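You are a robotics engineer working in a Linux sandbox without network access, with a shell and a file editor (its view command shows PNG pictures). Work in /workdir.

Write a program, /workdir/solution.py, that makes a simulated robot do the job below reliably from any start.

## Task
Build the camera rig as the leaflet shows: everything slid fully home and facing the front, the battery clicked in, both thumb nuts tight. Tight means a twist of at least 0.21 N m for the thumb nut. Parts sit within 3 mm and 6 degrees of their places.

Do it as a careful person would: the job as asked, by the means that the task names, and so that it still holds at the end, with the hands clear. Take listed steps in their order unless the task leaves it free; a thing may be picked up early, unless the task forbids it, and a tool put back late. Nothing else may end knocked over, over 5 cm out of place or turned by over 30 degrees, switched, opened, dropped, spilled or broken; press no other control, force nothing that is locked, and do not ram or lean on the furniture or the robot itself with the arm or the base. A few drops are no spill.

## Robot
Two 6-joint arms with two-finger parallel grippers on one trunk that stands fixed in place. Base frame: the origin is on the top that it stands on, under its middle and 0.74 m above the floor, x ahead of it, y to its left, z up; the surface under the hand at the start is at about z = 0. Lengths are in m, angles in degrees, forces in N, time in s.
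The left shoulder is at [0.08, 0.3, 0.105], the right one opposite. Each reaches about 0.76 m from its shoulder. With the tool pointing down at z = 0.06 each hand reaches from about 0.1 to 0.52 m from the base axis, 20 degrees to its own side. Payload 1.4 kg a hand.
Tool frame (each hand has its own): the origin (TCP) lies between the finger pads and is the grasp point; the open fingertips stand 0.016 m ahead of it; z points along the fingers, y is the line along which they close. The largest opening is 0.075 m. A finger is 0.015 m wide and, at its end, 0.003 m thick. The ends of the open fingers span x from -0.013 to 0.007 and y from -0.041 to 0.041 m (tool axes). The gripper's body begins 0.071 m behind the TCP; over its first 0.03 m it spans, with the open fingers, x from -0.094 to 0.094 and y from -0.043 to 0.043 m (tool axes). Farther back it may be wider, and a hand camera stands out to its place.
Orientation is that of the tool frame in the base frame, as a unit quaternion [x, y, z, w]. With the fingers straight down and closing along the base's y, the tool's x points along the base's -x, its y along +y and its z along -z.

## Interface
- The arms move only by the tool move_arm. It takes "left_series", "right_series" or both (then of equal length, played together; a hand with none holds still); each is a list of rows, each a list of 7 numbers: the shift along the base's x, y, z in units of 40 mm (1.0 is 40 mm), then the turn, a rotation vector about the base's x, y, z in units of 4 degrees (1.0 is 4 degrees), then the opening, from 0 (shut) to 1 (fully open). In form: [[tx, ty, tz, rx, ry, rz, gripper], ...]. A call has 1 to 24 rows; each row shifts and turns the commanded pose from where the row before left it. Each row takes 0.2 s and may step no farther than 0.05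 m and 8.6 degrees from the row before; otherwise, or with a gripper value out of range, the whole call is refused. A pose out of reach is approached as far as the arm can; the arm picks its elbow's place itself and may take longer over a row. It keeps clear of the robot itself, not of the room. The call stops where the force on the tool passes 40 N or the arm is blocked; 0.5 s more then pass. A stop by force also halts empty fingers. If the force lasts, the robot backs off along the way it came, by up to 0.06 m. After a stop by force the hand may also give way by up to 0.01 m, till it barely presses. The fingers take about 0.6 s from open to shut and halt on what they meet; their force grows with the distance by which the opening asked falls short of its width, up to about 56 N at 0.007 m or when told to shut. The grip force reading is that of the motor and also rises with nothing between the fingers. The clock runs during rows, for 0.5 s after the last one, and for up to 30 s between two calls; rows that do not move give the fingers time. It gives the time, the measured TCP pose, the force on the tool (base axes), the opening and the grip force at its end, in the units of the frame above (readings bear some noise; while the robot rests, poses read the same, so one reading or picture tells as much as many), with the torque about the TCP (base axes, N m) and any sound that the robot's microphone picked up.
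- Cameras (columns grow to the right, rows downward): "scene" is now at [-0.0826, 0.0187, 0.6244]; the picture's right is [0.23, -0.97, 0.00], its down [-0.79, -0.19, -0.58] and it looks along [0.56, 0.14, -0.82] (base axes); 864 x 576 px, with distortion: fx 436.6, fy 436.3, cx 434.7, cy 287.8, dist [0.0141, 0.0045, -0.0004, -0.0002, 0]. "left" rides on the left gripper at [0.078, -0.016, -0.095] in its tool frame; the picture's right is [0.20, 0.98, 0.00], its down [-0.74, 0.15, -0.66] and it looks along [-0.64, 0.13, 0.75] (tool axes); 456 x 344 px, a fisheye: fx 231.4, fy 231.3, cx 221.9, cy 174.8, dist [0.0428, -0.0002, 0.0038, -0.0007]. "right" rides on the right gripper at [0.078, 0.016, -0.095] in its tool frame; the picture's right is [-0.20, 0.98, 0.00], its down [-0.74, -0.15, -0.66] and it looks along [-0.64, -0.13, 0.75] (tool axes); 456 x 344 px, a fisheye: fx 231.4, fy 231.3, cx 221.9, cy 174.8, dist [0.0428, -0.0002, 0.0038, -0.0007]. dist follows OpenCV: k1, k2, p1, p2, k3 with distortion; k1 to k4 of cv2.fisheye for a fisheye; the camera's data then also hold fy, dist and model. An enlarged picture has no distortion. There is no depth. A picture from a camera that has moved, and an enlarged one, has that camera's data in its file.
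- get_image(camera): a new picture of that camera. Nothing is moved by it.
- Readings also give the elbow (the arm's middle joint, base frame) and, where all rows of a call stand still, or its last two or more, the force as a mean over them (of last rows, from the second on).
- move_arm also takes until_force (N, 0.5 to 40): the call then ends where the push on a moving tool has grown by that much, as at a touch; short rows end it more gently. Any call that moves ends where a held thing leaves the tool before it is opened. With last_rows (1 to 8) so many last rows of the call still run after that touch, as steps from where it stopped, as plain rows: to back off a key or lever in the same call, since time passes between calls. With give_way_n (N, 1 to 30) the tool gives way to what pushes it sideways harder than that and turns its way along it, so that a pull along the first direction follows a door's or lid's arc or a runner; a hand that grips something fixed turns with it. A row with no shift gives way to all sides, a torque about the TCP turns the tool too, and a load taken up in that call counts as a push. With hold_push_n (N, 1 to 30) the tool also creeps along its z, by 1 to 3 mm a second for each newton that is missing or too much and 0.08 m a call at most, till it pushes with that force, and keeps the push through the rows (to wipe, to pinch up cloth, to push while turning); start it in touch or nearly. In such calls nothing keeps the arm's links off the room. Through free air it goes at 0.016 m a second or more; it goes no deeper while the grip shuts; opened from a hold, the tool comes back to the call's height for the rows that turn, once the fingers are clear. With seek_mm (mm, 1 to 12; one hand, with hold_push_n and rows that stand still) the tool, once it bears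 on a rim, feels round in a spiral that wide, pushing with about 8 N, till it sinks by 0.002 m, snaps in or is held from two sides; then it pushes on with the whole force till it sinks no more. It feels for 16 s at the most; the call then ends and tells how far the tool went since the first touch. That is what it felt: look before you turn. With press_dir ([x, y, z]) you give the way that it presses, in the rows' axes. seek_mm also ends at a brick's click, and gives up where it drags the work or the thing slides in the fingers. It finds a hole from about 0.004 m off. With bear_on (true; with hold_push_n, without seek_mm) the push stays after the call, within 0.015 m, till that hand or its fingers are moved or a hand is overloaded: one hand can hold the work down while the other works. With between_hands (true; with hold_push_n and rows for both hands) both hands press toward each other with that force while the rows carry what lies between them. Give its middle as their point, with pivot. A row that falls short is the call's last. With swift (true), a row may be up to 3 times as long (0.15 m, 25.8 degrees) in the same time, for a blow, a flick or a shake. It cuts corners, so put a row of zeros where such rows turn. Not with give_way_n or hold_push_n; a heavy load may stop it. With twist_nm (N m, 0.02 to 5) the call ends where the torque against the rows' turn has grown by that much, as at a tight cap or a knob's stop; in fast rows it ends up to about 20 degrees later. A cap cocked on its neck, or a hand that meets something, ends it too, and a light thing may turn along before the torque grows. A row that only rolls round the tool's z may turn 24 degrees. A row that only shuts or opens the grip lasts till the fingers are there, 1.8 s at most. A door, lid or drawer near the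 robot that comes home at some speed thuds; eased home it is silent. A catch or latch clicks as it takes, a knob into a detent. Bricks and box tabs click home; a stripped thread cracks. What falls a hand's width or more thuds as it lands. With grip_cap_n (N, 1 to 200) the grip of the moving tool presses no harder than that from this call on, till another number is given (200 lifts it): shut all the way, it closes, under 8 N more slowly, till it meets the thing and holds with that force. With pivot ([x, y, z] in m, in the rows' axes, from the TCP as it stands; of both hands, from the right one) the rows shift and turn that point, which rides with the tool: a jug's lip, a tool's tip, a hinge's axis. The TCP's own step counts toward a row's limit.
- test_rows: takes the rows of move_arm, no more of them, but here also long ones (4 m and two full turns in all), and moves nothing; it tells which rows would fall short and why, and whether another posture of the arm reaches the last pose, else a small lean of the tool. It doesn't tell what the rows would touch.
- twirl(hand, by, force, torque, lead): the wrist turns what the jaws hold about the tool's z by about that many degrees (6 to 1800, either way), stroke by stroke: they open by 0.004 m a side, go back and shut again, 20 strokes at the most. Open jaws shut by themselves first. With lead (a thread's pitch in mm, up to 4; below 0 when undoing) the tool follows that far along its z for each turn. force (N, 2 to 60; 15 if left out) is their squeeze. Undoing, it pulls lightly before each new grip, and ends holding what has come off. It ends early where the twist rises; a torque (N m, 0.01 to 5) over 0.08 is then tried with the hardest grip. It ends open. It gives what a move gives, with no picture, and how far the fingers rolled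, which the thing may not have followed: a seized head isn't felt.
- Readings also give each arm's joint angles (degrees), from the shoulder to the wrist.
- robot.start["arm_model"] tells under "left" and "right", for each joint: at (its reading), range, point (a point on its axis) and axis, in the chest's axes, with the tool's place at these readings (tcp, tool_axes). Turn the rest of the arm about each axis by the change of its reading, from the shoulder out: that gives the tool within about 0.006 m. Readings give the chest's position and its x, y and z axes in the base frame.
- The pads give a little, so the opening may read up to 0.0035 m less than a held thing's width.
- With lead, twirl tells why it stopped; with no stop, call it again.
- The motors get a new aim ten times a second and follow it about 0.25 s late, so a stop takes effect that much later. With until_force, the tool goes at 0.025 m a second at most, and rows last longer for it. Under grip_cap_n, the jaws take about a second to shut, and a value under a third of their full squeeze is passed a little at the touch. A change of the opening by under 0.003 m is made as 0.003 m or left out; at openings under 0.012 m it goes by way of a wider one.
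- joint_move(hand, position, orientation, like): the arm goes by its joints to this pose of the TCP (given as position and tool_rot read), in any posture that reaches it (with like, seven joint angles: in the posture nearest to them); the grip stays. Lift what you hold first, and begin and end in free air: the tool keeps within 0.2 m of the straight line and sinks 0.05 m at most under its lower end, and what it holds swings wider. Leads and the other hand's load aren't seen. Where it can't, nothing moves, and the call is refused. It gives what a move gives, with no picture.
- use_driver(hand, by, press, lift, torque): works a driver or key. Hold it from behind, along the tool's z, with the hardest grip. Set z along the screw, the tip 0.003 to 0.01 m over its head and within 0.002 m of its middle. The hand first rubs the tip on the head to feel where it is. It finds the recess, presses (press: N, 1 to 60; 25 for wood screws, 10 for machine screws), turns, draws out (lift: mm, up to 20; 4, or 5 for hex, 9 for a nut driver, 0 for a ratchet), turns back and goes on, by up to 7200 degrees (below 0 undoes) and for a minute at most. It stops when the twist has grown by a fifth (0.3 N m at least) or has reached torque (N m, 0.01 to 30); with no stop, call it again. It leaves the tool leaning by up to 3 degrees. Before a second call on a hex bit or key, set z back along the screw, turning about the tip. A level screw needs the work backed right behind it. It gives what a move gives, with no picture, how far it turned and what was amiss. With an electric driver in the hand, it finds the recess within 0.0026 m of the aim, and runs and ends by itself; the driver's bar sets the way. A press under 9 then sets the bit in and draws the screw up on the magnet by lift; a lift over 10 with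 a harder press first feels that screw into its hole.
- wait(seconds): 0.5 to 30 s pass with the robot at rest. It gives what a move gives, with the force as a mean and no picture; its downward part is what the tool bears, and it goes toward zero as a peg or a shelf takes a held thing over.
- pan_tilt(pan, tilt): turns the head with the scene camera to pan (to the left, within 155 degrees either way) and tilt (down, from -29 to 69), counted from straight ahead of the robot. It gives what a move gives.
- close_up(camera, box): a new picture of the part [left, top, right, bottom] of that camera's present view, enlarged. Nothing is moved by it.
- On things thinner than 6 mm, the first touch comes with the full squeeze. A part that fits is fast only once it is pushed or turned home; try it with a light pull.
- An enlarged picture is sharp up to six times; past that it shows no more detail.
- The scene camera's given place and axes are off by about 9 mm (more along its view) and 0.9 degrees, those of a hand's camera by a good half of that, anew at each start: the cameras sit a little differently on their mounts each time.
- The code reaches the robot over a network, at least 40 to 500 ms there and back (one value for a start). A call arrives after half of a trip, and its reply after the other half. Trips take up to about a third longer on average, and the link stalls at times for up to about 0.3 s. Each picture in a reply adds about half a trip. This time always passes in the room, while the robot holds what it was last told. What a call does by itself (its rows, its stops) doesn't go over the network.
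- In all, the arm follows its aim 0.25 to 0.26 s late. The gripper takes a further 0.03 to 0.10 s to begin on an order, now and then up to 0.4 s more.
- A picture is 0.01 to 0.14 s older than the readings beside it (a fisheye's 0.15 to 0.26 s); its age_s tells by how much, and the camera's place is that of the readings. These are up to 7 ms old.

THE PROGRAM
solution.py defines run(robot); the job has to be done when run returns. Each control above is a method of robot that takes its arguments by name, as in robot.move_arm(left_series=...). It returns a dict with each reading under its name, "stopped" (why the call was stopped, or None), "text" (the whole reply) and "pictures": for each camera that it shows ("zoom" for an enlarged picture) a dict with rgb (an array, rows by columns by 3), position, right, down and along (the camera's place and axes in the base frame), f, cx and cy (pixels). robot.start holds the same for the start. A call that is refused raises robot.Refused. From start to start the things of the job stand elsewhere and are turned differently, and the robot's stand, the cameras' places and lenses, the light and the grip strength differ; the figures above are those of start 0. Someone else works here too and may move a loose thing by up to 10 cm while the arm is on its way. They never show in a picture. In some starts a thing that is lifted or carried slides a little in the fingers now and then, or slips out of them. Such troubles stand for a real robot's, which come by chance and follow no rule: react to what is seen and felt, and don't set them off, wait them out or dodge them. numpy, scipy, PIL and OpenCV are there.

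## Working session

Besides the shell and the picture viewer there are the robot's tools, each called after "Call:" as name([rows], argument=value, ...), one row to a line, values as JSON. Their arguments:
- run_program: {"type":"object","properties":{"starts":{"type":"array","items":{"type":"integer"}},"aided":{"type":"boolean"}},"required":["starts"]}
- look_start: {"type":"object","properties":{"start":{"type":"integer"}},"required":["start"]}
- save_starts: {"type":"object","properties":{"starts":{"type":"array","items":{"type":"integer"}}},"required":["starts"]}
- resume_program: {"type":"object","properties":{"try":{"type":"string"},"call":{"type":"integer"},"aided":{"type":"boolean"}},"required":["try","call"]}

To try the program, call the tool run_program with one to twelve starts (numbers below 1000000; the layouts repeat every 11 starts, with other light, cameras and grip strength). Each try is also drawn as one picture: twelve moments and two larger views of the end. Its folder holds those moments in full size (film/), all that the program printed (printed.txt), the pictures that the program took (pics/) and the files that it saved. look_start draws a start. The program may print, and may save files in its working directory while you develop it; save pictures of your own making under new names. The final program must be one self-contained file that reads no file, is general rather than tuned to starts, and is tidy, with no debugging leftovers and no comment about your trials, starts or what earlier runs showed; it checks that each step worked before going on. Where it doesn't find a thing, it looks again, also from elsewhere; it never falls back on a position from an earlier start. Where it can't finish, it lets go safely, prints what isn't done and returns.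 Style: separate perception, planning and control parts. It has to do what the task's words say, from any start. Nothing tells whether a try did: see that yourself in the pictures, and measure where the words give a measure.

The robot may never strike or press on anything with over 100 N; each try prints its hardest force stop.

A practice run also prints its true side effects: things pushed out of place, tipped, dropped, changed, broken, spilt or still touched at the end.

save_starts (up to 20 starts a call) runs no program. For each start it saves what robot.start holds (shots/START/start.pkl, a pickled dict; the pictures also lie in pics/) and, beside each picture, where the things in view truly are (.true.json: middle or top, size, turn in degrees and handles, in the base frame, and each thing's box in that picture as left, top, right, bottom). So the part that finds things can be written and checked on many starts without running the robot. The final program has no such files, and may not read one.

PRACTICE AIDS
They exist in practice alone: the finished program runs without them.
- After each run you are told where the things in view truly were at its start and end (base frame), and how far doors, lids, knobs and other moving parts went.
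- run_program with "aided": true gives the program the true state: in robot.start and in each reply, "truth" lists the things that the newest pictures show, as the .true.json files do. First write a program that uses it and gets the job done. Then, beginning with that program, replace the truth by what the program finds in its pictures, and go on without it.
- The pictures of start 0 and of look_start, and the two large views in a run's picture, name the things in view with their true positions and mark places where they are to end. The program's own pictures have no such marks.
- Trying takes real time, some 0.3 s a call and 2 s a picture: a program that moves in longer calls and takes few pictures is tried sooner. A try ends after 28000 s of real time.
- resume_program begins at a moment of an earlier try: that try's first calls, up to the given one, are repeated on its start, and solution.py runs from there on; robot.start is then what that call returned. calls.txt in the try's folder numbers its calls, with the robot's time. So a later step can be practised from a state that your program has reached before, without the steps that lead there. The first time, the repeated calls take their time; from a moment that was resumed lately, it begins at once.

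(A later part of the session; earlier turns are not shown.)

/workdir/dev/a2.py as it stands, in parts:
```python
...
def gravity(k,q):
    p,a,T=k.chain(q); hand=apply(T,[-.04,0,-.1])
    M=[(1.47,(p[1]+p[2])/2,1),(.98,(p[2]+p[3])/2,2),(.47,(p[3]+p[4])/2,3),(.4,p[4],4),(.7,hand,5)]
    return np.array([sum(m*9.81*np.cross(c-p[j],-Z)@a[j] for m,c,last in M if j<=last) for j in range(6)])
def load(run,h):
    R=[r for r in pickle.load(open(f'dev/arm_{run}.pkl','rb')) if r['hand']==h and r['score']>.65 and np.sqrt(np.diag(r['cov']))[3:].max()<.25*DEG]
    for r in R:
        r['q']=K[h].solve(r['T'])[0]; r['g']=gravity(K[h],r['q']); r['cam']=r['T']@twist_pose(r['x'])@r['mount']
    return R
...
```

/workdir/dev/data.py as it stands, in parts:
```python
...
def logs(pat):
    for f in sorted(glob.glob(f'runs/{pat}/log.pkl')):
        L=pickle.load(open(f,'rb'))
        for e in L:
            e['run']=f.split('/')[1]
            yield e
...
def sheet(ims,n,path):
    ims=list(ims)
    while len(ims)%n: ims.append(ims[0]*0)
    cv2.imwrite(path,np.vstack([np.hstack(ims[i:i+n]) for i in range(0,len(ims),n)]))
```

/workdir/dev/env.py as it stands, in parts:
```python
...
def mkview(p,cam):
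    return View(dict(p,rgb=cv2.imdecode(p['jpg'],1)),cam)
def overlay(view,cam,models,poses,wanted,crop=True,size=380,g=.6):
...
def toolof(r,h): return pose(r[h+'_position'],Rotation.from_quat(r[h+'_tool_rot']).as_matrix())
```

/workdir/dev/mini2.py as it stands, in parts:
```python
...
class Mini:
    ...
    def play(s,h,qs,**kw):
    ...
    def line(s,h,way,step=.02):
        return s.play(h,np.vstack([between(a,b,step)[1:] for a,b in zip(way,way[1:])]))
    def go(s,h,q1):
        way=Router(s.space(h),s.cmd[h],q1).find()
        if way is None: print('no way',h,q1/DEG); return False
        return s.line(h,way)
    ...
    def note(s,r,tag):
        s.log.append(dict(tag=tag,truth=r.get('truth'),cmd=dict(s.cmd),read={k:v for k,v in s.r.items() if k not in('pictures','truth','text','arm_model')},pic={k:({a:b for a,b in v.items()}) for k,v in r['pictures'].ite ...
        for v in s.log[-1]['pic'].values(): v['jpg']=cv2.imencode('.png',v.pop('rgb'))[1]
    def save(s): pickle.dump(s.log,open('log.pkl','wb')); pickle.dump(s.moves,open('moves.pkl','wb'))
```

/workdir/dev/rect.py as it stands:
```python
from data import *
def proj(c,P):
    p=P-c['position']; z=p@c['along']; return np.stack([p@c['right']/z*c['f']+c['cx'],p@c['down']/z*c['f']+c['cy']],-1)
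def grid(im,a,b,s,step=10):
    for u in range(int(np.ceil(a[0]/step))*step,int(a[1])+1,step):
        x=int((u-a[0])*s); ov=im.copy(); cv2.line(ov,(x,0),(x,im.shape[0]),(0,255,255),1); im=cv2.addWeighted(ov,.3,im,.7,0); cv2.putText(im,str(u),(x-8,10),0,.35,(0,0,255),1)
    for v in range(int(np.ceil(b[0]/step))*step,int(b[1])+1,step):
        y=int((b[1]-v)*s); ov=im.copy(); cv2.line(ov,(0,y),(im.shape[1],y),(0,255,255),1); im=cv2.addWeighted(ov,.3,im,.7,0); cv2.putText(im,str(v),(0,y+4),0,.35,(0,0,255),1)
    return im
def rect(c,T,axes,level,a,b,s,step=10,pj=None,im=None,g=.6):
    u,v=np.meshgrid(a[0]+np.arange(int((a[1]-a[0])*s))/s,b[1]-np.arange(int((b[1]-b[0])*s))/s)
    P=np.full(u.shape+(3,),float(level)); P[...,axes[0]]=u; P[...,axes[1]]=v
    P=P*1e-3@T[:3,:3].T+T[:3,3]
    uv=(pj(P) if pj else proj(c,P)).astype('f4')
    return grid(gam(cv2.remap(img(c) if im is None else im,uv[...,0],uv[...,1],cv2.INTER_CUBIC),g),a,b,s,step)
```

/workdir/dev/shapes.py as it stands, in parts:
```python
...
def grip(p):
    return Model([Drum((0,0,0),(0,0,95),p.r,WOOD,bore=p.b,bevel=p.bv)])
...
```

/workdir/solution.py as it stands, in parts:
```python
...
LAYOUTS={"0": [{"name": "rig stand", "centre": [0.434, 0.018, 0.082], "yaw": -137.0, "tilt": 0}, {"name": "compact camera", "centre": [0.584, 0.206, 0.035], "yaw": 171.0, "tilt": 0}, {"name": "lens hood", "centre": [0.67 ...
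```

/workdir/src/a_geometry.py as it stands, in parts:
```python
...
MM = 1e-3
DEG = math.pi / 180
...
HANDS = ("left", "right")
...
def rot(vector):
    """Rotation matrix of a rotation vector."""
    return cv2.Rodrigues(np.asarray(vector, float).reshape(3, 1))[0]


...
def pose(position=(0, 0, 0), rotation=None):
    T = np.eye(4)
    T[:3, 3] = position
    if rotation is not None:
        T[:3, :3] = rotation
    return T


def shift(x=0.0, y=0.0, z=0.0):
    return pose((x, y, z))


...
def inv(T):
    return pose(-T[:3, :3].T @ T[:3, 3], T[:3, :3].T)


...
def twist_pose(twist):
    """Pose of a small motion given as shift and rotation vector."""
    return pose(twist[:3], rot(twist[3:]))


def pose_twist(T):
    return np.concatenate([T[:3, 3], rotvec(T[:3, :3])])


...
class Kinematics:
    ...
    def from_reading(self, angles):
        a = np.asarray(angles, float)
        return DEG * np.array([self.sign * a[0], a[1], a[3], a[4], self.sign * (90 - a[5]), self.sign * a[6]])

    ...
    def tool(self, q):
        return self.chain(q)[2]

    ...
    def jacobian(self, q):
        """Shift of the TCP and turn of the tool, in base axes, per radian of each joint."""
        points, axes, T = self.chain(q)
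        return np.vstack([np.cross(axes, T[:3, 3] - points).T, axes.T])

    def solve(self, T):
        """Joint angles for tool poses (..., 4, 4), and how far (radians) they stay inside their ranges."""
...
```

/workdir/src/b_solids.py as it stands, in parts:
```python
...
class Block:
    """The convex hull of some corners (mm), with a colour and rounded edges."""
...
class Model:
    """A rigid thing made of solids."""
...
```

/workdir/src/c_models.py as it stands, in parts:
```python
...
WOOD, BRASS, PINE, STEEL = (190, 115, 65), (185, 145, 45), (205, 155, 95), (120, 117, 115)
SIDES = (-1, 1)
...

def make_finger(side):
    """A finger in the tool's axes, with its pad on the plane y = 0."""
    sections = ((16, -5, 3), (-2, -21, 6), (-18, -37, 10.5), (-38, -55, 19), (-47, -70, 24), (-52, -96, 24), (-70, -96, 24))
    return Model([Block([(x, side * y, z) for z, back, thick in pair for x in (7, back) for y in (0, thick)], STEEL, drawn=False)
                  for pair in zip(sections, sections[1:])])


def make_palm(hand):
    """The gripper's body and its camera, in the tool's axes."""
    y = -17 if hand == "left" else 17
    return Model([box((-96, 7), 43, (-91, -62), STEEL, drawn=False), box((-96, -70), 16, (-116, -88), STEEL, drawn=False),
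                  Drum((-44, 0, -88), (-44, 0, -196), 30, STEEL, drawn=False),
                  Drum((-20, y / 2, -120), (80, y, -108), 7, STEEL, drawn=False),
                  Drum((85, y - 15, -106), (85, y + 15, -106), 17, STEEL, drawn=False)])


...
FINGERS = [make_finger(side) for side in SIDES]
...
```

View /workdir/out/a.png

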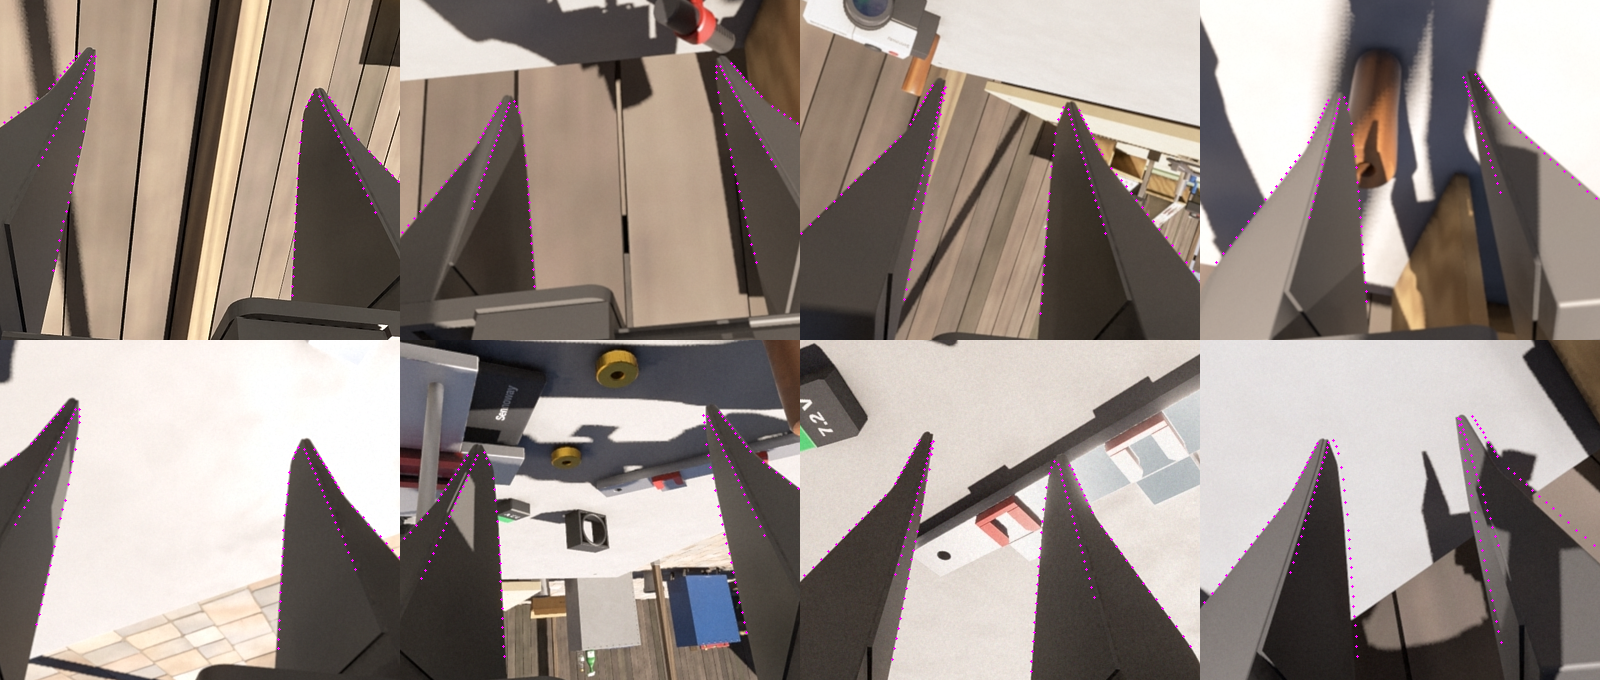

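```bash
cd /workdir; cat > dev/a3.py <<'E'
__name__='x'; exec(open('dev/a2.py').read())
for run in ('008_start12','008_start14','008_start15','008_start17'):
  for h in HANDS:
    M=[m for m in pickle.load(open(f'runs/{run}/moves.pkl','rb')) if m['hand']==h and len(m['cmd'])>3]
    e=np.array([m['q']-m['cmd'][-1] for m in M]); s=np.array([np.sign(m['cmd'][-1]-m['cmd'][-2]) for m in M]); v=np.array([(m['cmd'][-1]-m['cmd'][-2]) for m in M]); g=np.array([gravity(K[h],m['q']) for m in M])
    out=[]
    for j in range(6):
        A=np.c_[np.ones(len(M)),s[:,j],g[:,j]]; c=np.linalg.lstsq(A,e[:,j]/DEG,rcond=None)[0]; out.append(np.r_[c,np.std(A@c-e[:,j]/DEG)])
    print(run,h,len(M),'max|q-qr|',np.abs([m['q']-m['qr'] for m in M]).max(0)/DEG); print(np.array(out).T)
print(np.c_[v[:24]/DEG,e[:24]/DEG,[m['F'] for m in M[:24]]].round(2))
E
python3 dev/a3.py
```

```text
008_start12 left 45 max|q-qr| [0.12 0.15 0.2  0.21 0.32 0.13]
[[  0.04  -0.11   1.61   0.2   -0.01  -0.02]
 [ -0.25  -0.46  -0.6   -0.57  -0.38  -0.35]
 [  0.    -0.02  -0.26   0.08   1.91 -10.83]
 [  0.24   0.25   0.25   0.29   0.28   0.23]]
008_start12 right 15 max|q-qr| [0.15 0.09 0.13 0.18 0.19 0.12]
[[ 0.03  0.08  2.68  0.07 -0.15  0.1 ]
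 [-0.2  -0.41 -0.55 -0.62 -0.34 -0.44]
 [ 0.   -0.03 -0.45  0.13  2.95  8.73]
 [ 0.22  0.38  0.46  0.28  0.18  0.15]]
008_start14 left 45 max|q-qr| [0.12 0.15 0.23 0.23 0.21 0.2 ]
[[ 0.1   0.13 -0.15 -0.03 -0.19  0.23]
 [-0.25 -0.57 -0.6  -0.47 -0.42 -0.34]
 [ 0.   -0.02  0.05 -0.05  1.24  3.71]
 [ 0.12  0.21  0.26  0.3   0.24  0.17]]
008_start14 right 15 max|q-qr| [0.08 0.11 0.16 0.1  0.16 0.1 ]
[[ 0.11 -0.13  0.72 -0.06 -0.12  0.06]
 [-0.19 -0.56 -0.52 -0.38 -0.38 -0.52]
 [ 0.    0.01 -0.09  0.13  0.12  6.03]
 [ 0.13  0.23  0.16  0.18  0.18  0.17]]
008_start15 left 45 max|q-qr| [0.12 0.11 0.2  0.19 0.23 0.14]
[[-0.07 -0.02  0.88 -0.19  0.06 -0.1 ]
 [-0.27 -0.43 -0.45 -0.47 -0.4  -0.37]
 [ 0.   -0.01 -0.11  0.03  1.03  1.64]
 [ 0.16  0.24  0.27  0.26  0.26  0.19]]
008_start15 right 13 max|q-qr| [0.09 0.15 0.21 0.14 0.13 0.12]
[[ 0.03  0.06  1.66  0.56  0.01  0.04]
 [-0.3  -0.65 -0.58 -0.73 -0.47 -0.33]
 [ 0.    0.01 -0.25 -0.76 -0.14  7.58]
 [ 0.21  0.28  0.34  0.24  0.17  0.18]]
008_start17 left 45 max|q-qr| [0.17 0.12 0.12 0.15 0.21 0.13]
[[-0.06  0.17  0.2  -0.1   0.02 -0.12]
 [-0.26 -0.45 -0.55 -0.63 -0.39 -0.41]
 [ 0.   -0.02 -0.01  0.04  0.52  3.78]
 [ 0.13  0.27  0.25  0.26  0.15  0.2 ]]
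008_start17 right 15 max|q-qr| [0.12 0.07 0.15 0.13 0.1  0.13]
[[ 0.04  0.13 -1.65  0.11 -0.05  0.02]
 [-0.29 -0.56 -0.63 -0.45 -0.45 -0.4 ]
 [ 0.   -0.05  0.34 -0.29  0.21  5.49]
 [ 0.07  0.16  0.25  0.16  0.15  0.17]]
[[ 1.18  0.65  1.8   0.74  1.56  2.29 -0.1  -0.7  -0.46 -0.42 -0.79 -0.33  1.3  -0.3   1.5 ]
 [ 1.23  1.8  -0.07  0.09 -0.36  0.87 -0.15 -0.7   0.37 -0.25  0.13 -0.24  0.4  -0.9   1.4 ]
 [ 0.8  -1.57  0.62 -0.73 -0.64 -3.56 -0.25  0.46 -0.55  0.68  0.44  0.61  0.5   0.8   1.7 ]
 [ 0.7   0.81 -0.63  1.15  3.31 -1.7  -0.28 -0.43  0.83 -0.35 -0.48  0.33 -0.8  -2.1  -2.  ]
 [-0.43  1.18  0.88 -0.79 -2.31 -3.69  0.3  -0.55 -0.35  0.34  0.53  0.59 -0.6  -2.1   0.6 ]
 [ 0.16  1.47 -1.41  1.39  0.23 -3.5  -0.15 -0.72  0.83 -0.48 -0.47  0.54 -1.4  -2.1  -1.4 ]
 [ 1.1   0.51 -0.61 -1.24 -0.12  5.85 -0.31 -0.59  0.76  0.43  0.36 -0.79 -0.4  -3.   -1.9 ]
 [ 0.17  0.22  0.83 -3.68 -0.5  -1.3  -0.27 -0.67 -0.24  0.19  0.5   0.3   0.1  -0.2   0.5 ]
 [ 0.4  -1.38  1.34 -0.34  3.28 -0.1  -0.38  0.42 -0.28  0.38 -0.27  0.28  1.    1.9   1.  ]
 [ 0.41  1.29 -1.36  1.48 -1.42 -2.79 -0.31 -0.87  0.93 -0.55  0.6   0.45 -0.5  -2.2  -0.9 ]
 [-0.55 -0.82 -0.61  2.47  2.89  1.97  0.43  0.68  0.69 -0.62 -0.67 -0.12  0.1   1.5  -0.5 ]
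 [-0.24  0.49 -1.23  2.4  -2.27 -1.05  0.31 -0.74  0.9  -0.52  0.32  0.36 -1.4  -4.9  -2.4 ]
 [ 1.24  0.47  1.21  0.41 -1.95  4.21 -0.25 -0.88 -0.13 -0.55  0.41 -0.61  0.6   1.    2.  ]
 [-0.18  1.1  -1.73 -0.61  1.82 -3.61  0.29 -1.29  1.66 -0.06 -0.51  0.5  -3.4  -5.3  -2.7 ]
 [-2.2  -0.23  0.65  0.11  0.16  0.07  0.32  0.34 -0.48 -0.4  -0.37 -0.24  0.2   0.3   0.5 ]]
```

```bash
cd /workdir; cat > dev/a4.py <<'E'
__name__='x'; exec(open('dev/a2.py').read())
for run in ('008_start12','008_start14','008_start15','008_start17'):
  for h in HANDS:
    M=[m for m in pickle.load(open(f'runs/{run}/moves.pkl','rb')) if m['hand']==h]
    e=np.array([m['q']-m['cmd'][-1] for m in M]); tau=np.array([K[h].jacobian(m['q']).T@np.r_[m['F'],m['M']] for m in M])
    out=[]
    for j in range(6):
        A=np.c_[np.ones(len(M)),e[:,j]]; c=np.linalg.lstsq(A,tau[:,j],rcond=None)[0]; out.append(np.r_[c[1],np.std(A@c-tau[:,j]),np.std(tau[:,j])])
    print(run,h,*np.array(out).T)
E
python3 dev/a4.py
cat > dev/exp5.py <<'E'
def run(robot):
    things=LAYOUTS['1']; m=Mini(robot,things); h='right'; K=m.K[h]
    P=np.array([.42,-.38,.1]); q=K.solve(pose(P,rot(Y*(math.pi-.5))))[0]; m.grip[h]=0; m.go(h,q)
    def show(tag,ref):
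        qq=K.solve(m.tool(h))[0]; print(tag,(qq-ref)/DEG,(m.tool(h)[:3,3]-K.tool(ref)[:3,3])*1e3,np.array(m.r[h+'_contact_force']))
    show('arrive',q)
    for k in range(2): m.r=robot.wait(seconds=3); show('wait',q)
    s=np.array([1,-1,1,-1,1,1.])
    for d in (.2,.4,.6,.8,1,1.2,1.0,.6,.2,0,-.2,-.4):
        m.play(h,np.array([q+s*d*DEG]*2)); show(f'step {d}',q)
    rng=np.random.default_rng(0); B=np.array([.25,.5,.55,.55,.4,.38])*DEG
    for amps in ([2.4,-2.1,1.8,-1.5,1.2,-1,.8,-.5,0],[2.4,2.4,-2,-2,1.6,1.6,-1.3,-1.3,1,1,-.7,-.7,.4,.4,0],[3,-2.8,2.6,-2.4,2.2,-2,1.9,-1.8,1.7,-1.6,1.5,-1.4,1.3,-1.2,1.1,-1,.8,-.6,0]):
        for k in range(4):
            t=q+rng.normal(size=6)*.5*DEG; m.play(h,np.array([t+a*B*s for a in amps])); show(f'dither {len(amps)}',t)
    m.grip[h]=0
    T=pose((.42,-.38,.03),rot(Y*(math.pi-.5))); m.line(h,[m.cmd[h],K.solve(T)[0]],.01)
    for z in (.025,.02,.015,.01,.005,0,-.005,-.01,-.02,-.03,-.04,-.02,0,.02):
        T[2,3]=z; qq=K.solve(T)[0]; m.line(h,[m.cmd[h],qq],.005); show(f'z {z}',qq); print('    ',m.tool(h)[:3,3]*1e3, np.array(m.r[h+'_ft_torque']))
    print(m.r['text'])
E
(cat src/a_geometry.py src/b_solids.py src/c_models.py src/g_paths.py dev/mini2.py dev/exp5.py; echo "LAYOUTS=$(cat dev/layouts.json)") > solution.py
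```

```text
008_start12 left [ 27.02 -16.26  77.75  -5.06   2.47   6.13] [0.35 0.43 0.66 0.67 0.18 0.1 ] [0.39 0.45 1.07 0.67 0.18 0.11]
008_start12 right [ 20.72 -22.1   39.16 -24.28   3.85   8.29] [0.29 0.49 0.85 0.73 0.14 0.09] [0.31 0.54 1.09 0.8  0.14 0.11]
008_start14 left [ 39.16   1.67  77.26 -24.34   1.11   5.27] [0.39 0.54 0.7  0.66 0.16 0.08] [0.43 0.54 1.1  0.7  0.17 0.09]
008_start14 right [ 42.64 -33.83 114.97   7.91   0.31   3.92] [0.25 0.42 0.81 0.96 0.16 0.13] [0.31 0.53 1.35 0.97 0.16 0.13]
008_start15 left [24.93 -7.26 88.36 -6.84  4.37  2.89] [0.3  0.51 0.73 0.71 0.16 0.08] [0.32 0.51 1.09 0.71 0.16 0.08]
008_start15 right [ 20.81  -2.1   63.92 -27.15   4.35   6.78] [0.3  0.37 0.73 0.56 0.24 0.07] [0.32 0.38 0.93 0.62 0.25 0.09]
008_start17 left [28.58 -3.77 81.44 -0.92  1.13  1.76] [0.27 0.49 0.64 0.67 0.15 0.08] [0.31 0.5  1.06 0.67 0.15 0.09]
008_start17 right [21.84 -8.03 67.27 -3.78  1.35  6.76] [0.18 0.42 0.46 0.58 0.09 0.06] [0.21 0.43 0.86 0.58 0.09 0.08]
```

Call:
run_program(starts=[12], aided=true)

```text
start 12: the program ran to its end; ended at 91 s after 42 calls; force stops 1, the hardest at 44 N; side effects: none; picture: runs/009_start12/film.png
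truly, at the start (base frame, m): rig stand middle [0.434, 0.107, 0.082], turned -89.0 degrees; compact camera middle [0.443, 0.304, 0.035], turned -90.0 degrees; lens hood middle [0.281, 0.376, 0.025], turned -179.0 degrees; wooden grip middle [0.364, 0.281, 0.048], turned 25.0 degrees; wooden grip middle [0.341, -0.148, 0.048], turned 138.0 degrees; top bar middle [0.178, 0.175, 0.009], turned 81.0 degrees; camera light middle [0.272, 0.057, 0.03], turned 13.0 degrees; colour filter middle [0.482, -0.116, 0.034], turned -58.0 degrees; shotgun microphone middle [0.647, -0.177, 0.024], turned 125.0 degrees; foam windshield middle [0.257, -0.21, 0.015], turned -166.0 degrees; camera battery middle [0.283, 0.26, 0.008], turned -106.0 degrees; thumb nut middle [0.309, 0.121, 0.008], turned 74.0 degrees; thumb nut middle [0.281, -0.037, 0.008], turned -3.0 degrees; filter holder middle [0.482, -0.116, 0.011], turned -58.0 degrees; rig leaflet middle [0.664, 0.1, 0.273], turned -90.0 degrees
truly, at the end (base frame, m): rig stand middle [0.434, 0.107, 0.082], turned -89.0 degrees; compact camera middle [0.443, 0.304, 0.035], turned -90.0 degrees; lens hood middle [0.281, 0.376, 0.025], turned -179.0 degrees; wooden grip middle [0.364, 0.281, 0.048], turned 25.0 degrees; wooden grip middle [0.341, -0.148, 0.048], turned 138.0 degrees; top bar middle [0.178, 0.175, 0.009], turned 81.0 degrees; camera light middle [0.272, 0.057, 0.03], turned 13.0 degrees; colour filter middle [0.482, -0.116, 0.034], turned -58.0 degrees; shotgun microphone middle [0.647, -0.177, 0.024], turned 125.0 degrees; foam windshield middle [0.257, -0.21, 0.015], turned -166.0 degrees; camera battery middle [0.283, 0.26, 0.008], turned -106.0 degrees; thumb nut middle [0.309, 0.121, 0.008], turned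 74.0 degrees; thumb nut middle [0.281, -0.037, 0.008], turned -3.0 degrees; filter holder middle [0.482, -0.116, 0.011], turned -58.0 degrees; rig leaflet middle [0.664, 0.1, 0.273], turned -90.0 degrees
  0.62  0.01 -0.09] [1.7 0.3 5.9] [0.2 0.4 1.7]
     [ 421.7 -379.7   20.9] [0.01 0.08 0.  ]
z 0.01 [ 0.17 -0.97 -1.06  1.47 -0.02 -0.04] [2.2 0.5 9.5] [-0.2 -0.5  5.1]
     [ 422.2 -379.5   19.5] [0.05 0.08 0.  ]
z 0.005 [ 0.13 -1.5  -1.62  2.56 -0.03  0.04] [ 2.1  0.3 14.2] [-0.4  0.7  9.7]
     [ 422.1 -379.7   19.2] [-0.02  0.15  0.01]
z 0 [ 0.25 -2.09 -2.05  3.43 -0.03  0.05] [ 2.5  1.  18.8] [-2.1  0.2 12.6]
     [ 422.5 -379.    18.8] [0.08 0.14 0.03]
z -0.005 [ 0.26 -2.85 -2.24  4.15 -0.06 -0.06] [ 2.3  0.9 23.4] [-4.2  0.7 16.7]
     [ 422.3 -379.1   18.4] [0.03 0.22 0.01]
z -0.01 [ 0.25 -3.71 -2.29  4.67 -0.12  0.06] [ 2.2  0.8 28.1] [-5.3  1.2 18.5]
     [ 422.2 -379.2   18.1] [0.04 0.22 0.08]
z -0.02 [ 0.06 -5.2  -2.85  6.38  0.05 -0.06] [ 2.  -0.  37.6] [-9.7  2.2 25.2]
     [ 422.  -380.    17.6] [0.   0.3  0.04]
z -0.03 [-0.06 -6.2  -3.23  7.98  0.37  0.01] [ 1.   0.5 43.3] [-12.6   2.8  31.4]
     [ 421.  -379.5   13.3] [-0.03  0.26  0.02]
STOP stopped in row 4 (right hand): the force on the tool passed its limit at 44 N (the readings are from after the stop); the commanded pose is now the measured one
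z -0.04 [-0.06 -8.55 -4.41 11.08  0.64 -0.12] [ 1.4  1.1 59.3] [-2.3  0.3  1.7]
     [ 421.4 -378.9   19.3] [0.   0.03 0.01]
z -0.02 [-0.03 -4.79 -2.39  5.89  0.52  0.19] [ 0.8  1.3 33.5] [-13.9   1.8  26.8]
     [ 420.8 -378.7   13.5] [0.05 0.16 0.07]
z 0 [-0.06 -2.77 -0.77  1.98  0.48  0.17] [ 1.6  0.8 18.3] [-8.1  1.5 12.7]
     [ 421.6 -379.2   18.3] [-0.01  0.12  0.03]
z 0.02 [-0.11 -0.5   1.05 -1.51  0.35  0.16] [ 0.6  0.3 -0.4] [-4.3  1.7  2. ]
     [ 420.6 -379.7   19.6] [ 0.02 -0.08 -0.01]
clock: 91.2
left_position: [0.3963, 0.295, 0.1216]
left_tool_rot: [0.001, 1.0, -0.003, -0.004]
left_contact_force: [-0.9, 1.3, 0.6]
left_ft_torque: [0.0, -0.01, -0.04]
left_gripper_width: 0.075
left_grasp_force: 0.1
left_joint angles: [0.6, 24.8, 0.0, 75.2, 80.5, 89.6, 0.5]
left_elbow: [0.1912, 0.299, 0.3449]
right_position: [0.4206, -0.3797, 0.0196]
right_tool_rot: [0.001, 0.967, 0.001, 0.256]
right_contact_force: [-4.3, 1.7, 2.0]
right_ft_torque: [0.02, -0.08, -0.01]
right_gripper_width: 0.0
right_grasp_force: 0.0
right_joint angles: [-14.1, 10.1, 0.0, 120.6, 20.5, 83.1, -12.2]
right_elbow: [0.1239, -0.3158, 0.3649]
right joints allow a turn about the tool's z of: [130.0, -110.0]
chest position: [-0.0001, -0.0, 0.1051]
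chest axes: [[1.0, 0.0, 0.0], [0.0, 1.0, 0.0], [0.0, 0.0, 1.0]]
head pan, tilt: [3.9, 54.8]
stops so far: 1, the hardest at 44 N
```

```bash
cd /workdir; python3 - <<'E'
s=open('src/c_models.py').read()
a=s.index('def make_finger(side):'); b=s.index('def make_palm')
s=s[:a]+'''def make_finger(side):
    """A finger in the tool's axes; its tip touches the plane y = 0."""
    def section(z, back, thick):
        front, inner = 7 + 1.5 * (16 - z) / 66, -0.2 + 2.6 * (16 - z) / 66
        return [(x, side * y, z) for x in (front, back) for y in (inner, thick)]

    tip, bend, kink = section(16, -3.5, 3.1), section(2, -18.1, 5.4), section(-11, -28.2, 7.5)
    middle, root, plate = section(-35, -46.9, 17.3), section(-50, -62, 23.4), section(-70, -96, 24)
    return Model([Block(tip + bend + kink, STEEL, 0), Block(kink + middle, STEEL, 0),
                  Block(middle + root, STEEL, drawn=False), Block(section(-50, -96, 24) + plate, STEEL, drawn=False)])


'''+s[b:]
open('src/c_models.py','w').write(s)
E
cat > dev/v7.py <<'E'
exec(open('dev/env.py').read())
ims=[]; out=[]
for run in ('008_start12','008_start14','008_start15','008_start17'):
  for h in HANDS:
    E=[e for e in logs(run) if e['tag'][:2]==('ownz',h)]
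    views=[mkview(e['pic']['zoom'],h) for e in E]; far=[shift(i,0,5) for i in range(len(E))]
    mounts=[inv(toolof(e['read'],h))@v.given for e,v in zip(E,views)]
    poses=[far[i]@shift(y=s*e['read'][h+'_gripper_width']/2) for i,e in enumerate(E) for s in SIDES]
    res=[]
    for sel in (range(len(E)),[0],[1],[3],[4]):
        if max(sel)>=len(E): continue
        f=Fit([views[i] for i in sel],FINGERS*len(E),range(len(poses)),lambda x:([far[i]@mounts[i]@twist_pose(x) for i in sel],poses),np.diag([.005,.005,.007,.004,.004,.004])**2).run(searches=3)
        res.append(f)
    f=res[0]; out.append(f.x)
    print(run,h,f.x[:3]*1e3,f.x[3:]/DEG,round(f.score,2),'|',*[(g.x[:3]*1e3).round(1) for g in res[1:]],[round(g.score,2) for g in res[1:]])
    ims.append(overlay(views[0],mounts[0]@twist_pose(f.x),FINGERS,[inv(far[0])@p for p in poses[:2]],[0,1],crop=False,size=400,g=1)[50:350])
sheet(ims,4,'out/a.png'); pickle.dump(out,open('dev/mounts.pkl','wb'))
E
python3 dev/v7.py
```

```text
008_start12 left [-4.03  3.19 -1.97] [-0.08 -0.02  0.13] 1.24 | [-4.2  3.3 -2.2] [-4.1  3.4 -2. ] [-3.9  3.  -1.7] [-4.   2.9 -1.6] [np.float64(1.36), np.float64(1.4), np.float64(1.27), np.float64(1.3)]
008_start12 right [ -7.42   2.83 -15.3 ] [-0.15 -0.07  0.34] 1.25 | [ -7.6   2.6 -15.4] [ -7.3   2.8 -13.9] [ -7.5   3.4 -15.9] [ -7.4   3.4 -15.2] [np.float64(1.35), np.float64(1.36), np.float64(1.26), np.float64(1.17)]
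008_start14 left [-2.8  -4.03 -0.7 ] [ 0.01 -0.09 -0.48] 1.23 | [-2.9 -4.4 -1.1] [-2.7 -4.1 -0.4] [-3.3 -4.  -0.3] [-3.  -3.9  0.1] [np.float64(1.33), np.float64(1.31), np.float64(1.2), np.float64(1.32)]
008_start14 right [-3.88 -0.72  3.87] [ 0.2  -0.03 -0.11] 0.78 | [-4.6 -1.   2.6] [-5.1 -0.6  2.2] [-3.1 -1.   2. ] [-4.  -0.9  2.6] [np.float64(1.25), np.float64(1.26), np.float64(1.09), np.float64(1.18)]
008_start15 left [ 3.14 -0.77  0.99] [-0.26 -0.2  -0.04] 0.84 | [ 2.9 -0.7  0.8] [ 2.9 -0.7  1.7] [ 1.3 -0.9 -1.4] [ 1.6 -0.4 -1.1] [np.float64(1.37), np.float64(1.4), np.float64(1.1), np.float64(1.18)]
008_start15 right [ 2.98 -2.32  0.68] [ 0.   -0.24 -0.13] 1.17 | [ 2.6 -2.1  0.7] [ 2.8 -2.2  0.7] [ 2.8 -2.4  0.3] [ 2.7 -2.5  0.5] [np.float64(1.27), np.float64(1.28), np.float64(1.22), np.float64(1.14)]
008_start17 left [ 0.97 -7.88  3.4 ] [0.01 0.12 0.16] 0.96 | [ 1.  -8.   3.5] [ 1.  -8.   4.1] [ 1.7 -8.4  2.9] [ 1.6 -8.4  3.4] [np.float64(1.28), np.float64(1.26), np.float64(1.24), np.float64(1.14)]
008_start17 right [ 0.23 -2.71  7.23] [ 0.1  -0.14  0.13] 0.9 | [ 0.7 -4.   4.9] [ 0.8 -4.2  5.9] [-0.2 -2.4  6.8] [-0.  -2.8  7.1] [np.float64(1.39), np.float64(1.29), np.float64(1.26), np.float64(1.3)]
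```

View /workdir/out/a.png

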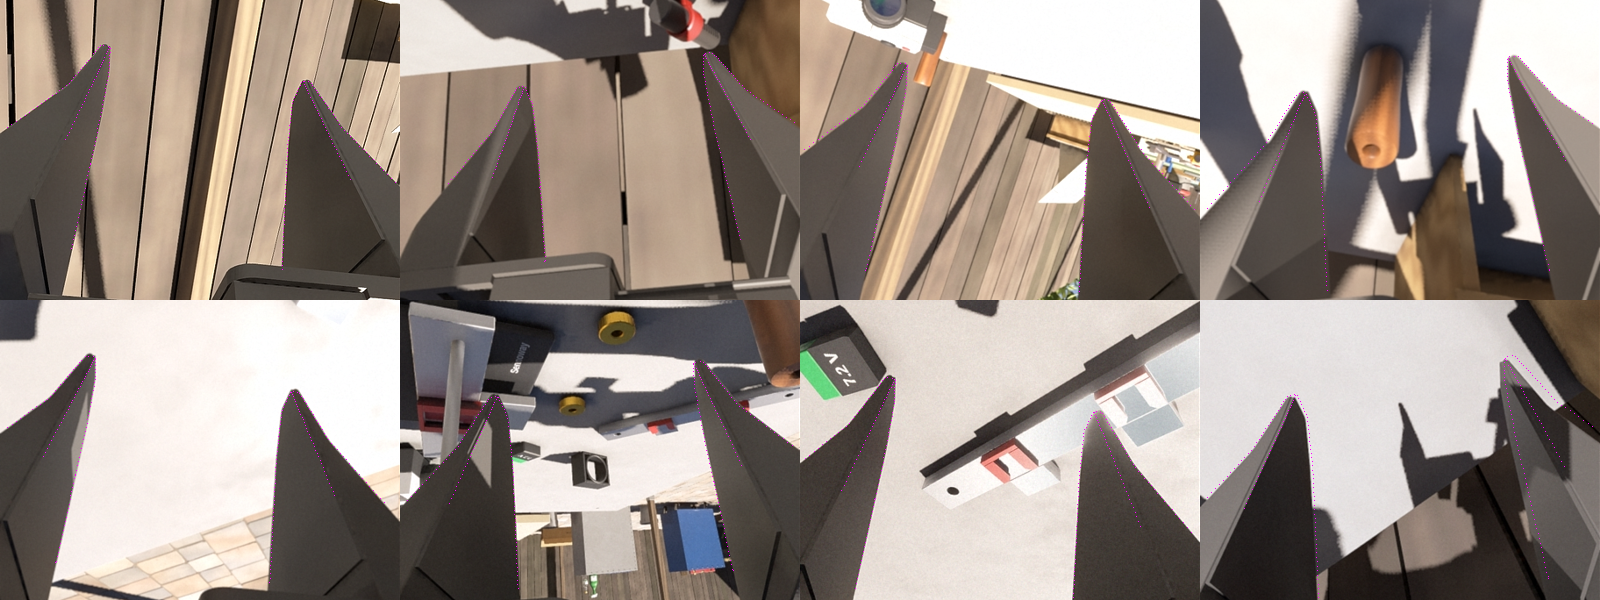

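```bash
cd /workdir; cat > dev/a5.py <<'E'
__name__='x'; exec(open('dev/a2.py').read())
for run in ('008_start14','008_start17'):
  for h in HANDS:
    E=[e for e in logs(run) if e['tag'][0] in('cal','ownz') and e['tag'][1]==h]; D=[];D2=[];D3=[]
    for e in E:
        p=list(e['pic'].values())[0]; G=pose(p['position'],Rotation.from_matrix(np.array([p['right'],p['down'],p['along']]).T).as_matrix())
        Tq=K[h].tool(K[h].from_reading(e['read'][h+'_joint angles'])); T=toolof(e['read'],h)
        if not D: M0=inv(T)@G
        D.append(pose_twist(inv(T)@G@inv(M0))); D2.append(pose_twist(inv(Tq)@G@inv(M0))); D3.append(pose_twist(inv(Tq)@T))
    sc=[MM]*3+[DEG]*3
    print(run,h,'tool-cam',np.std(D,0)/sc,'joints-cam',np.std(D2,0)/sc,'joints-tool',np.std(D3,0)/sc,np.mean(D3,0)/sc)
print((np.array(D)/sc)[:14]); print({k:v for k,v in p.items() if k!='jpg'}); print(e['read'])
E
python3 dev/a5.py
```

```text
008_start14 left tool-cam [0.38 0.34 0.25 0.05 0.05 0.04] joints-cam [0.41 0.42 0.29 0.05 0.04 0.04] joints-tool [0.26 0.28 0.2  0.07 0.07 0.06] [-0.04 -0.02 -0.01  0.01  0.01 -0.01]
008_start14 right tool-cam [0.23 0.61 0.38 0.04 0.04 0.04] joints-cam [0.46 0.65 0.36 0.04 0.06 0.04] joints-tool [0.36 0.28 0.21 0.06 0.07 0.06] [-0.05 -0.08  0.02  0.02 -0.02 -0.01]
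008_start17 left tool-cam [0.7  0.5  0.39 0.07 0.06 0.04] joints-cam [0.73 0.57 0.49 0.05 0.06 0.05] joints-tool [0.23 0.25 0.22 0.06 0.06 0.05] [-0.04  0.02 -0.03  0.   -0.   -0.  ]
008_start17 right tool-cam [0.73 0.78 0.37 0.06 0.05 0.04] joints-cam [0.74 0.67 0.37 0.07 0.06 0.04] joints-tool [0.28 0.19 0.16 0.06 0.04 0.05] [-0.04 -0.04 -0.06 -0.01 -0.   -0.  ]
[[-0.   -0.    0.    0.    0.    0.  ]
 [-0.03 -0.38 -0.16  0.11 -0.03  0.  ]
 [ 0.13 -0.32 -0.4   0.08 -0.07  0.09]
 [ 0.19 -0.19 -0.61  0.   -0.01  0.02]
 [ 1.69 -0.53 -0.55 -0.01 -0.01 -0.04]
 [ 2.   -0.1  -0.76  0.   -0.11  0.06]
 [ 2.14  0.43 -0.24  0.08 -0.13  0.04]
 [ 2.29  0.24 -0.49  0.08 -0.19  0.06]
 [ 2.17  0.06 -0.18  0.08 -0.1  -0.05]
 [ 2.32  0.6  -0.69  0.09 -0.13  0.14]
 [ 1.83  1.52 -0.47  0.07 -0.08 -0.01]
 [ 2.34  0.6  -0.91  0.1  -0.19  0.03]
 [ 2.11  0.8  -1.33  0.07 -0.08  0.06]
 [ 1.94  1.28 -1.09  0.07 -0.14  0.03]]
{'position': array([0.18, 0.1 , 0.18]), 'right': array([-0.84,  0.52,  0.14]), 'down': array([0.21, 0.08, 0.97]), 'along': array([ 0.5 ,  0.85, -0.18]), 'f': 231.4, 'cx': 221.9, 'cy': 174.8, 'fy': 231.3, 'dist': array([ 0.04, -0.  ,  0.  , -0.  ]), 'model': 'fisheye', 'age_s': 0.232}
{'stopped': None, 'clock': 115.3, 'left_position': [-0.0599, 0.4735, 0.2344], 'left_tool_rot': [0.857, -0.448, -0.226, -0.12], 'left_contact_force': [-0.6, 0.6, 0.9], 'left_mean force': [-0.78, 0.4, 0.85], 'left_ft_torque': [-0.03, -0.01, 0.01], 'left_gripper_width': 0.0751, 'left_grasp_force': 0.1, 'left_joint angles': [-124.8, -25.0, 0.0, 100.2, 75.1, 89.9, 0.1], 'left_elbow': [0.1119, 0.225, 0.3442], 'right_position': [0.245, 0.2084, 0.1587], 'right_tool_rot': [-0.52, 0.786, 0.191, 0.275], 'right_contact_force': [-2.2, -6.1, -2.7], 'right_mean force': [-2.28, -5.2, -2.44], 'right_ft_torque':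 [-0.01, 0.01, -0.04], 'right_gripper_width': 0.0751, 'right_grasp_force': 0.1, 'right_joint angles': [70.2, 36.7, 0.0, 54.2, 50.1, 91.3, 2.8], 'right_elbow': [0.1199, -0.1328, 0.3172], 'chest position': [-0.0, -0.0, 0.1049], 'chest axes': [[1.0, 0.0, 0.0], [0.0, 1.0, 0.0], [0.0, 0.0, 1.0]], 'head pan, tilt': [9.2, 56.1]}
```

```bash
cd /workdir; cat > dev/exp6.py <<'E'
def run(robot):
    things=LAYOUTS['1']; m=Mini(robot,things); h='left'; K=m.K[h]; m.note(robot.start,'start')
    T0=pose((.42,.115,.11),rot(Z*-.3)@rot(Y*(math.pi-.5))); q=K.solve(T0)[0]; m.go(h,q); rng=np.random.default_rng(1)
    def snap(tag): m.note(robot.close_up(camera=h,box=[110,20,330,240]),tag)
    snap('arrive')
    for ax in range(3):
        for d in (1,2,3,4,5,6,5,4,3,2,1,0,-1,-2,-3,-4,-3,-2,-1,0):
            T=T0.copy(); T[ax,3]+=d*MM; m.play(h,np.array([K.solve(T)[0]]*2)); snap(('step',ax,d))
    B=np.array([.25,.5,.55,.55,.4,.38])*DEG; s=np.array([1,-1,1,1,1,1.])
    for k in range(14):
        T=T0.copy(); T[:3,3]+=rng.normal(size=3)*1.5*MM; t=K.solve(T)[0]
        m.play(h,np.array([t+a*B*s for a in [3,-2.8,2.6,-2.4,2.2,-2,1.9,-1.8,1.7,-1.6,1.5,-1.4,1.3,-1.2,1.1,-1,.8,-.6,0,0]])); snap(('dither',))
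    for k in range(14):
        T=T0.copy(); T[:3,3]+=rng.normal(size=3)*1.5*MM; t=K.solve(T)[0]
        m.play(h,np.array([t+a*B*s for a in [1.5,3,3,3,2,1,.5,0,-.5,-.8,-1,-1]])); m.cmd[h]=t-B*s; snap(('oneway',t))
    m.save()
E
(cat src/a_geometry.py src/b_solids.py src/c_models.py src/g_paths.py dev/mini2.py dev/exp6.py; echo "LAYOUTS=$(cat dev/layouts.json)") > solution.py
```

```text
(no output)
```

Call:
run_program(starts=[12,23], aided=true)

```text
start 12: the program ran to its end; ended at 205 s after 179 calls; force stops 0; side effects: none; picture: runs/010_start12/film.png
truly, at the start (base frame, m): rig stand middle [0.434, 0.107, 0.082], turned -89.0 degrees; compact camera middle [0.443, 0.304, 0.035], turned -90.0 degrees; lens hood middle [0.281, 0.376, 0.025], turned -179.0 degrees; wooden grip middle [0.364, 0.281, 0.048], turned 25.0 degrees; wooden grip middle [0.341, -0.148, 0.048], turned 138.0 degrees; top bar middle [0.178, 0.175, 0.009], turned 81.0 degrees; camera light middle [0.272, 0.057, 0.03], turned 13.0 degrees; colour filter middle [0.482, -0.116, 0.034], turned -58.0 degrees; shotgun microphone middle [0.647, -0.177, 0.024], turned 125.0 degrees; foam windshield middle [0.257, -0.21, 0.015], turned -166.0 degrees; camera battery middle [0.283, 0.26, 0.008], turned -106.0 degrees; thumb nut middle [0.309, 0.121, 0.008], turned 74.0 degrees; thumb nut middle [0.281, -0.037, 0.008], turned -3.0 degrees; filter holder middle [0.482, -0.116, 0.011], turned -58.0 degrees; rig leaflet middle [0.664, 0.1, 0.273], turned -90.0 degrees
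truly, at the end (base frame, m): rig stand middle [0.434, 0.107, 0.082], turned -89.0 degrees; compact camera middle [0.443, 0.304, 0.035], turned -90.0 degrees; lens hood middle [0.281, 0.376, 0.025], turned -179.0 degrees; wooden grip middle [0.364, 0.281, 0.048], turned 25.0 degrees; wooden grip middle [0.341, -0.148, 0.048], turned 138.0 degrees; top bar middle [0.178, 0.175, 0.009], turned 81.0 degrees; camera light middle [0.272, 0.057, 0.03], turned 13.0 degrees; colour filter middle [0.482, -0.116, 0.034], turned -58.0 degrees; shotgun microphone middle [0.647, -0.177, 0.024], turned 125.0 degrees; foam windshield middle [0.257, -0.21, 0.015], turned -166.0 degrees; camera battery middle [0.283, 0.26, 0.008], turned -106.0 degrees; thumb nut middle [0.309, 0.121, 0.008], turned 74.0 degrees; thumb nut middle [0.281, -0.037, 0.008], turned -3.0 degrees; filter holder middle [0.482, -0.116, 0.011], turned -58.0 degrees; rig leaflet middle [0.664, 0.1, 0.273], turned -90.0 degrees

start 23: the program ran to its end; ended at 204 s after 179 calls; force stops 0; side effects: none; picture: runs/010_start23/film.png
truly, at the start (base frame, m): rig stand middle [0.434, 0.107, 0.082], turned -89.0 degrees; compact camera middle [0.443, 0.304, 0.035], turned -90.0 degrees; lens hood middle [0.281, 0.376, 0.025], turned -179.0 degrees; wooden grip middle [0.364, 0.281, 0.048], turned 25.0 degrees; wooden grip middle [0.341, -0.148, 0.048], turned 138.0 degrees; top bar middle [0.178, 0.175, 0.009], turned 81.0 degrees; camera light middle [0.272, 0.057, 0.03], turned 13.0 degrees; colour filter middle [0.482, -0.116, 0.034], turned -58.0 degrees; shotgun microphone middle [0.647, -0.177, 0.024], turned 125.0 degrees; foam windshield middle [0.257, -0.21, 0.015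], turned -166.0 degrees; camera battery middle [0.283, 0.26, 0.008], turned -106.0 degrees; thumb nut middle [0.309, 0.121, 0.008], turned 74.0 degrees; thumb nut middle [0.281, -0.037, 0.008], turned -3.0 degrees; filter holder middle [0.482, -0.116, 0.011], turned -58.0 degrees; rig leaflet middle [0.664, 0.1, 0.273], turned -90.0 degrees
truly, at the end (base frame, m): rig stand middle [0.434, 0.107, 0.082], turned -89.0 degrees; compact camera middle [0.443, 0.304, 0.035], turned -90.0 degrees; lens hood middle [0.281, 0.376, 0.025], turned -179.0 degrees; wooden grip middle [0.364, 0.281, 0.048], turned 25.0 degrees; wooden grip middle [0.341, -0.148, 0.048], turned 138.0 degrees; top bar middle [0.178, 0.175, 0.009], turned 81.0 degrees; camera light middle [0.272, 0.057, 0.03], turned 13.0 degrees; colour filter middle [0.482, -0.116, 0.034], turned -58.0 degrees; shotgun microphone middle [0.647, -0.177, 0.024], turned 125.0 degrees; foam windshield middle [0.257, -0.21, 0.015], turned -166.0 degrees; camera battery middle [0.283, 0.26, 0.008], turned -106.0 degrees; thumb nut middle [0.309, 0.121, 0.008], turned 74.0 degrees; thumb nut middle [0.281, -0.037, 0.008], turned -3.0 degrees; filter holder middle [0.482, -0.116, 0.011], turned -58.0 degrees; rig leaflet middle [0.664, 0.1, 0.273], turned -90.0 degrees
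```

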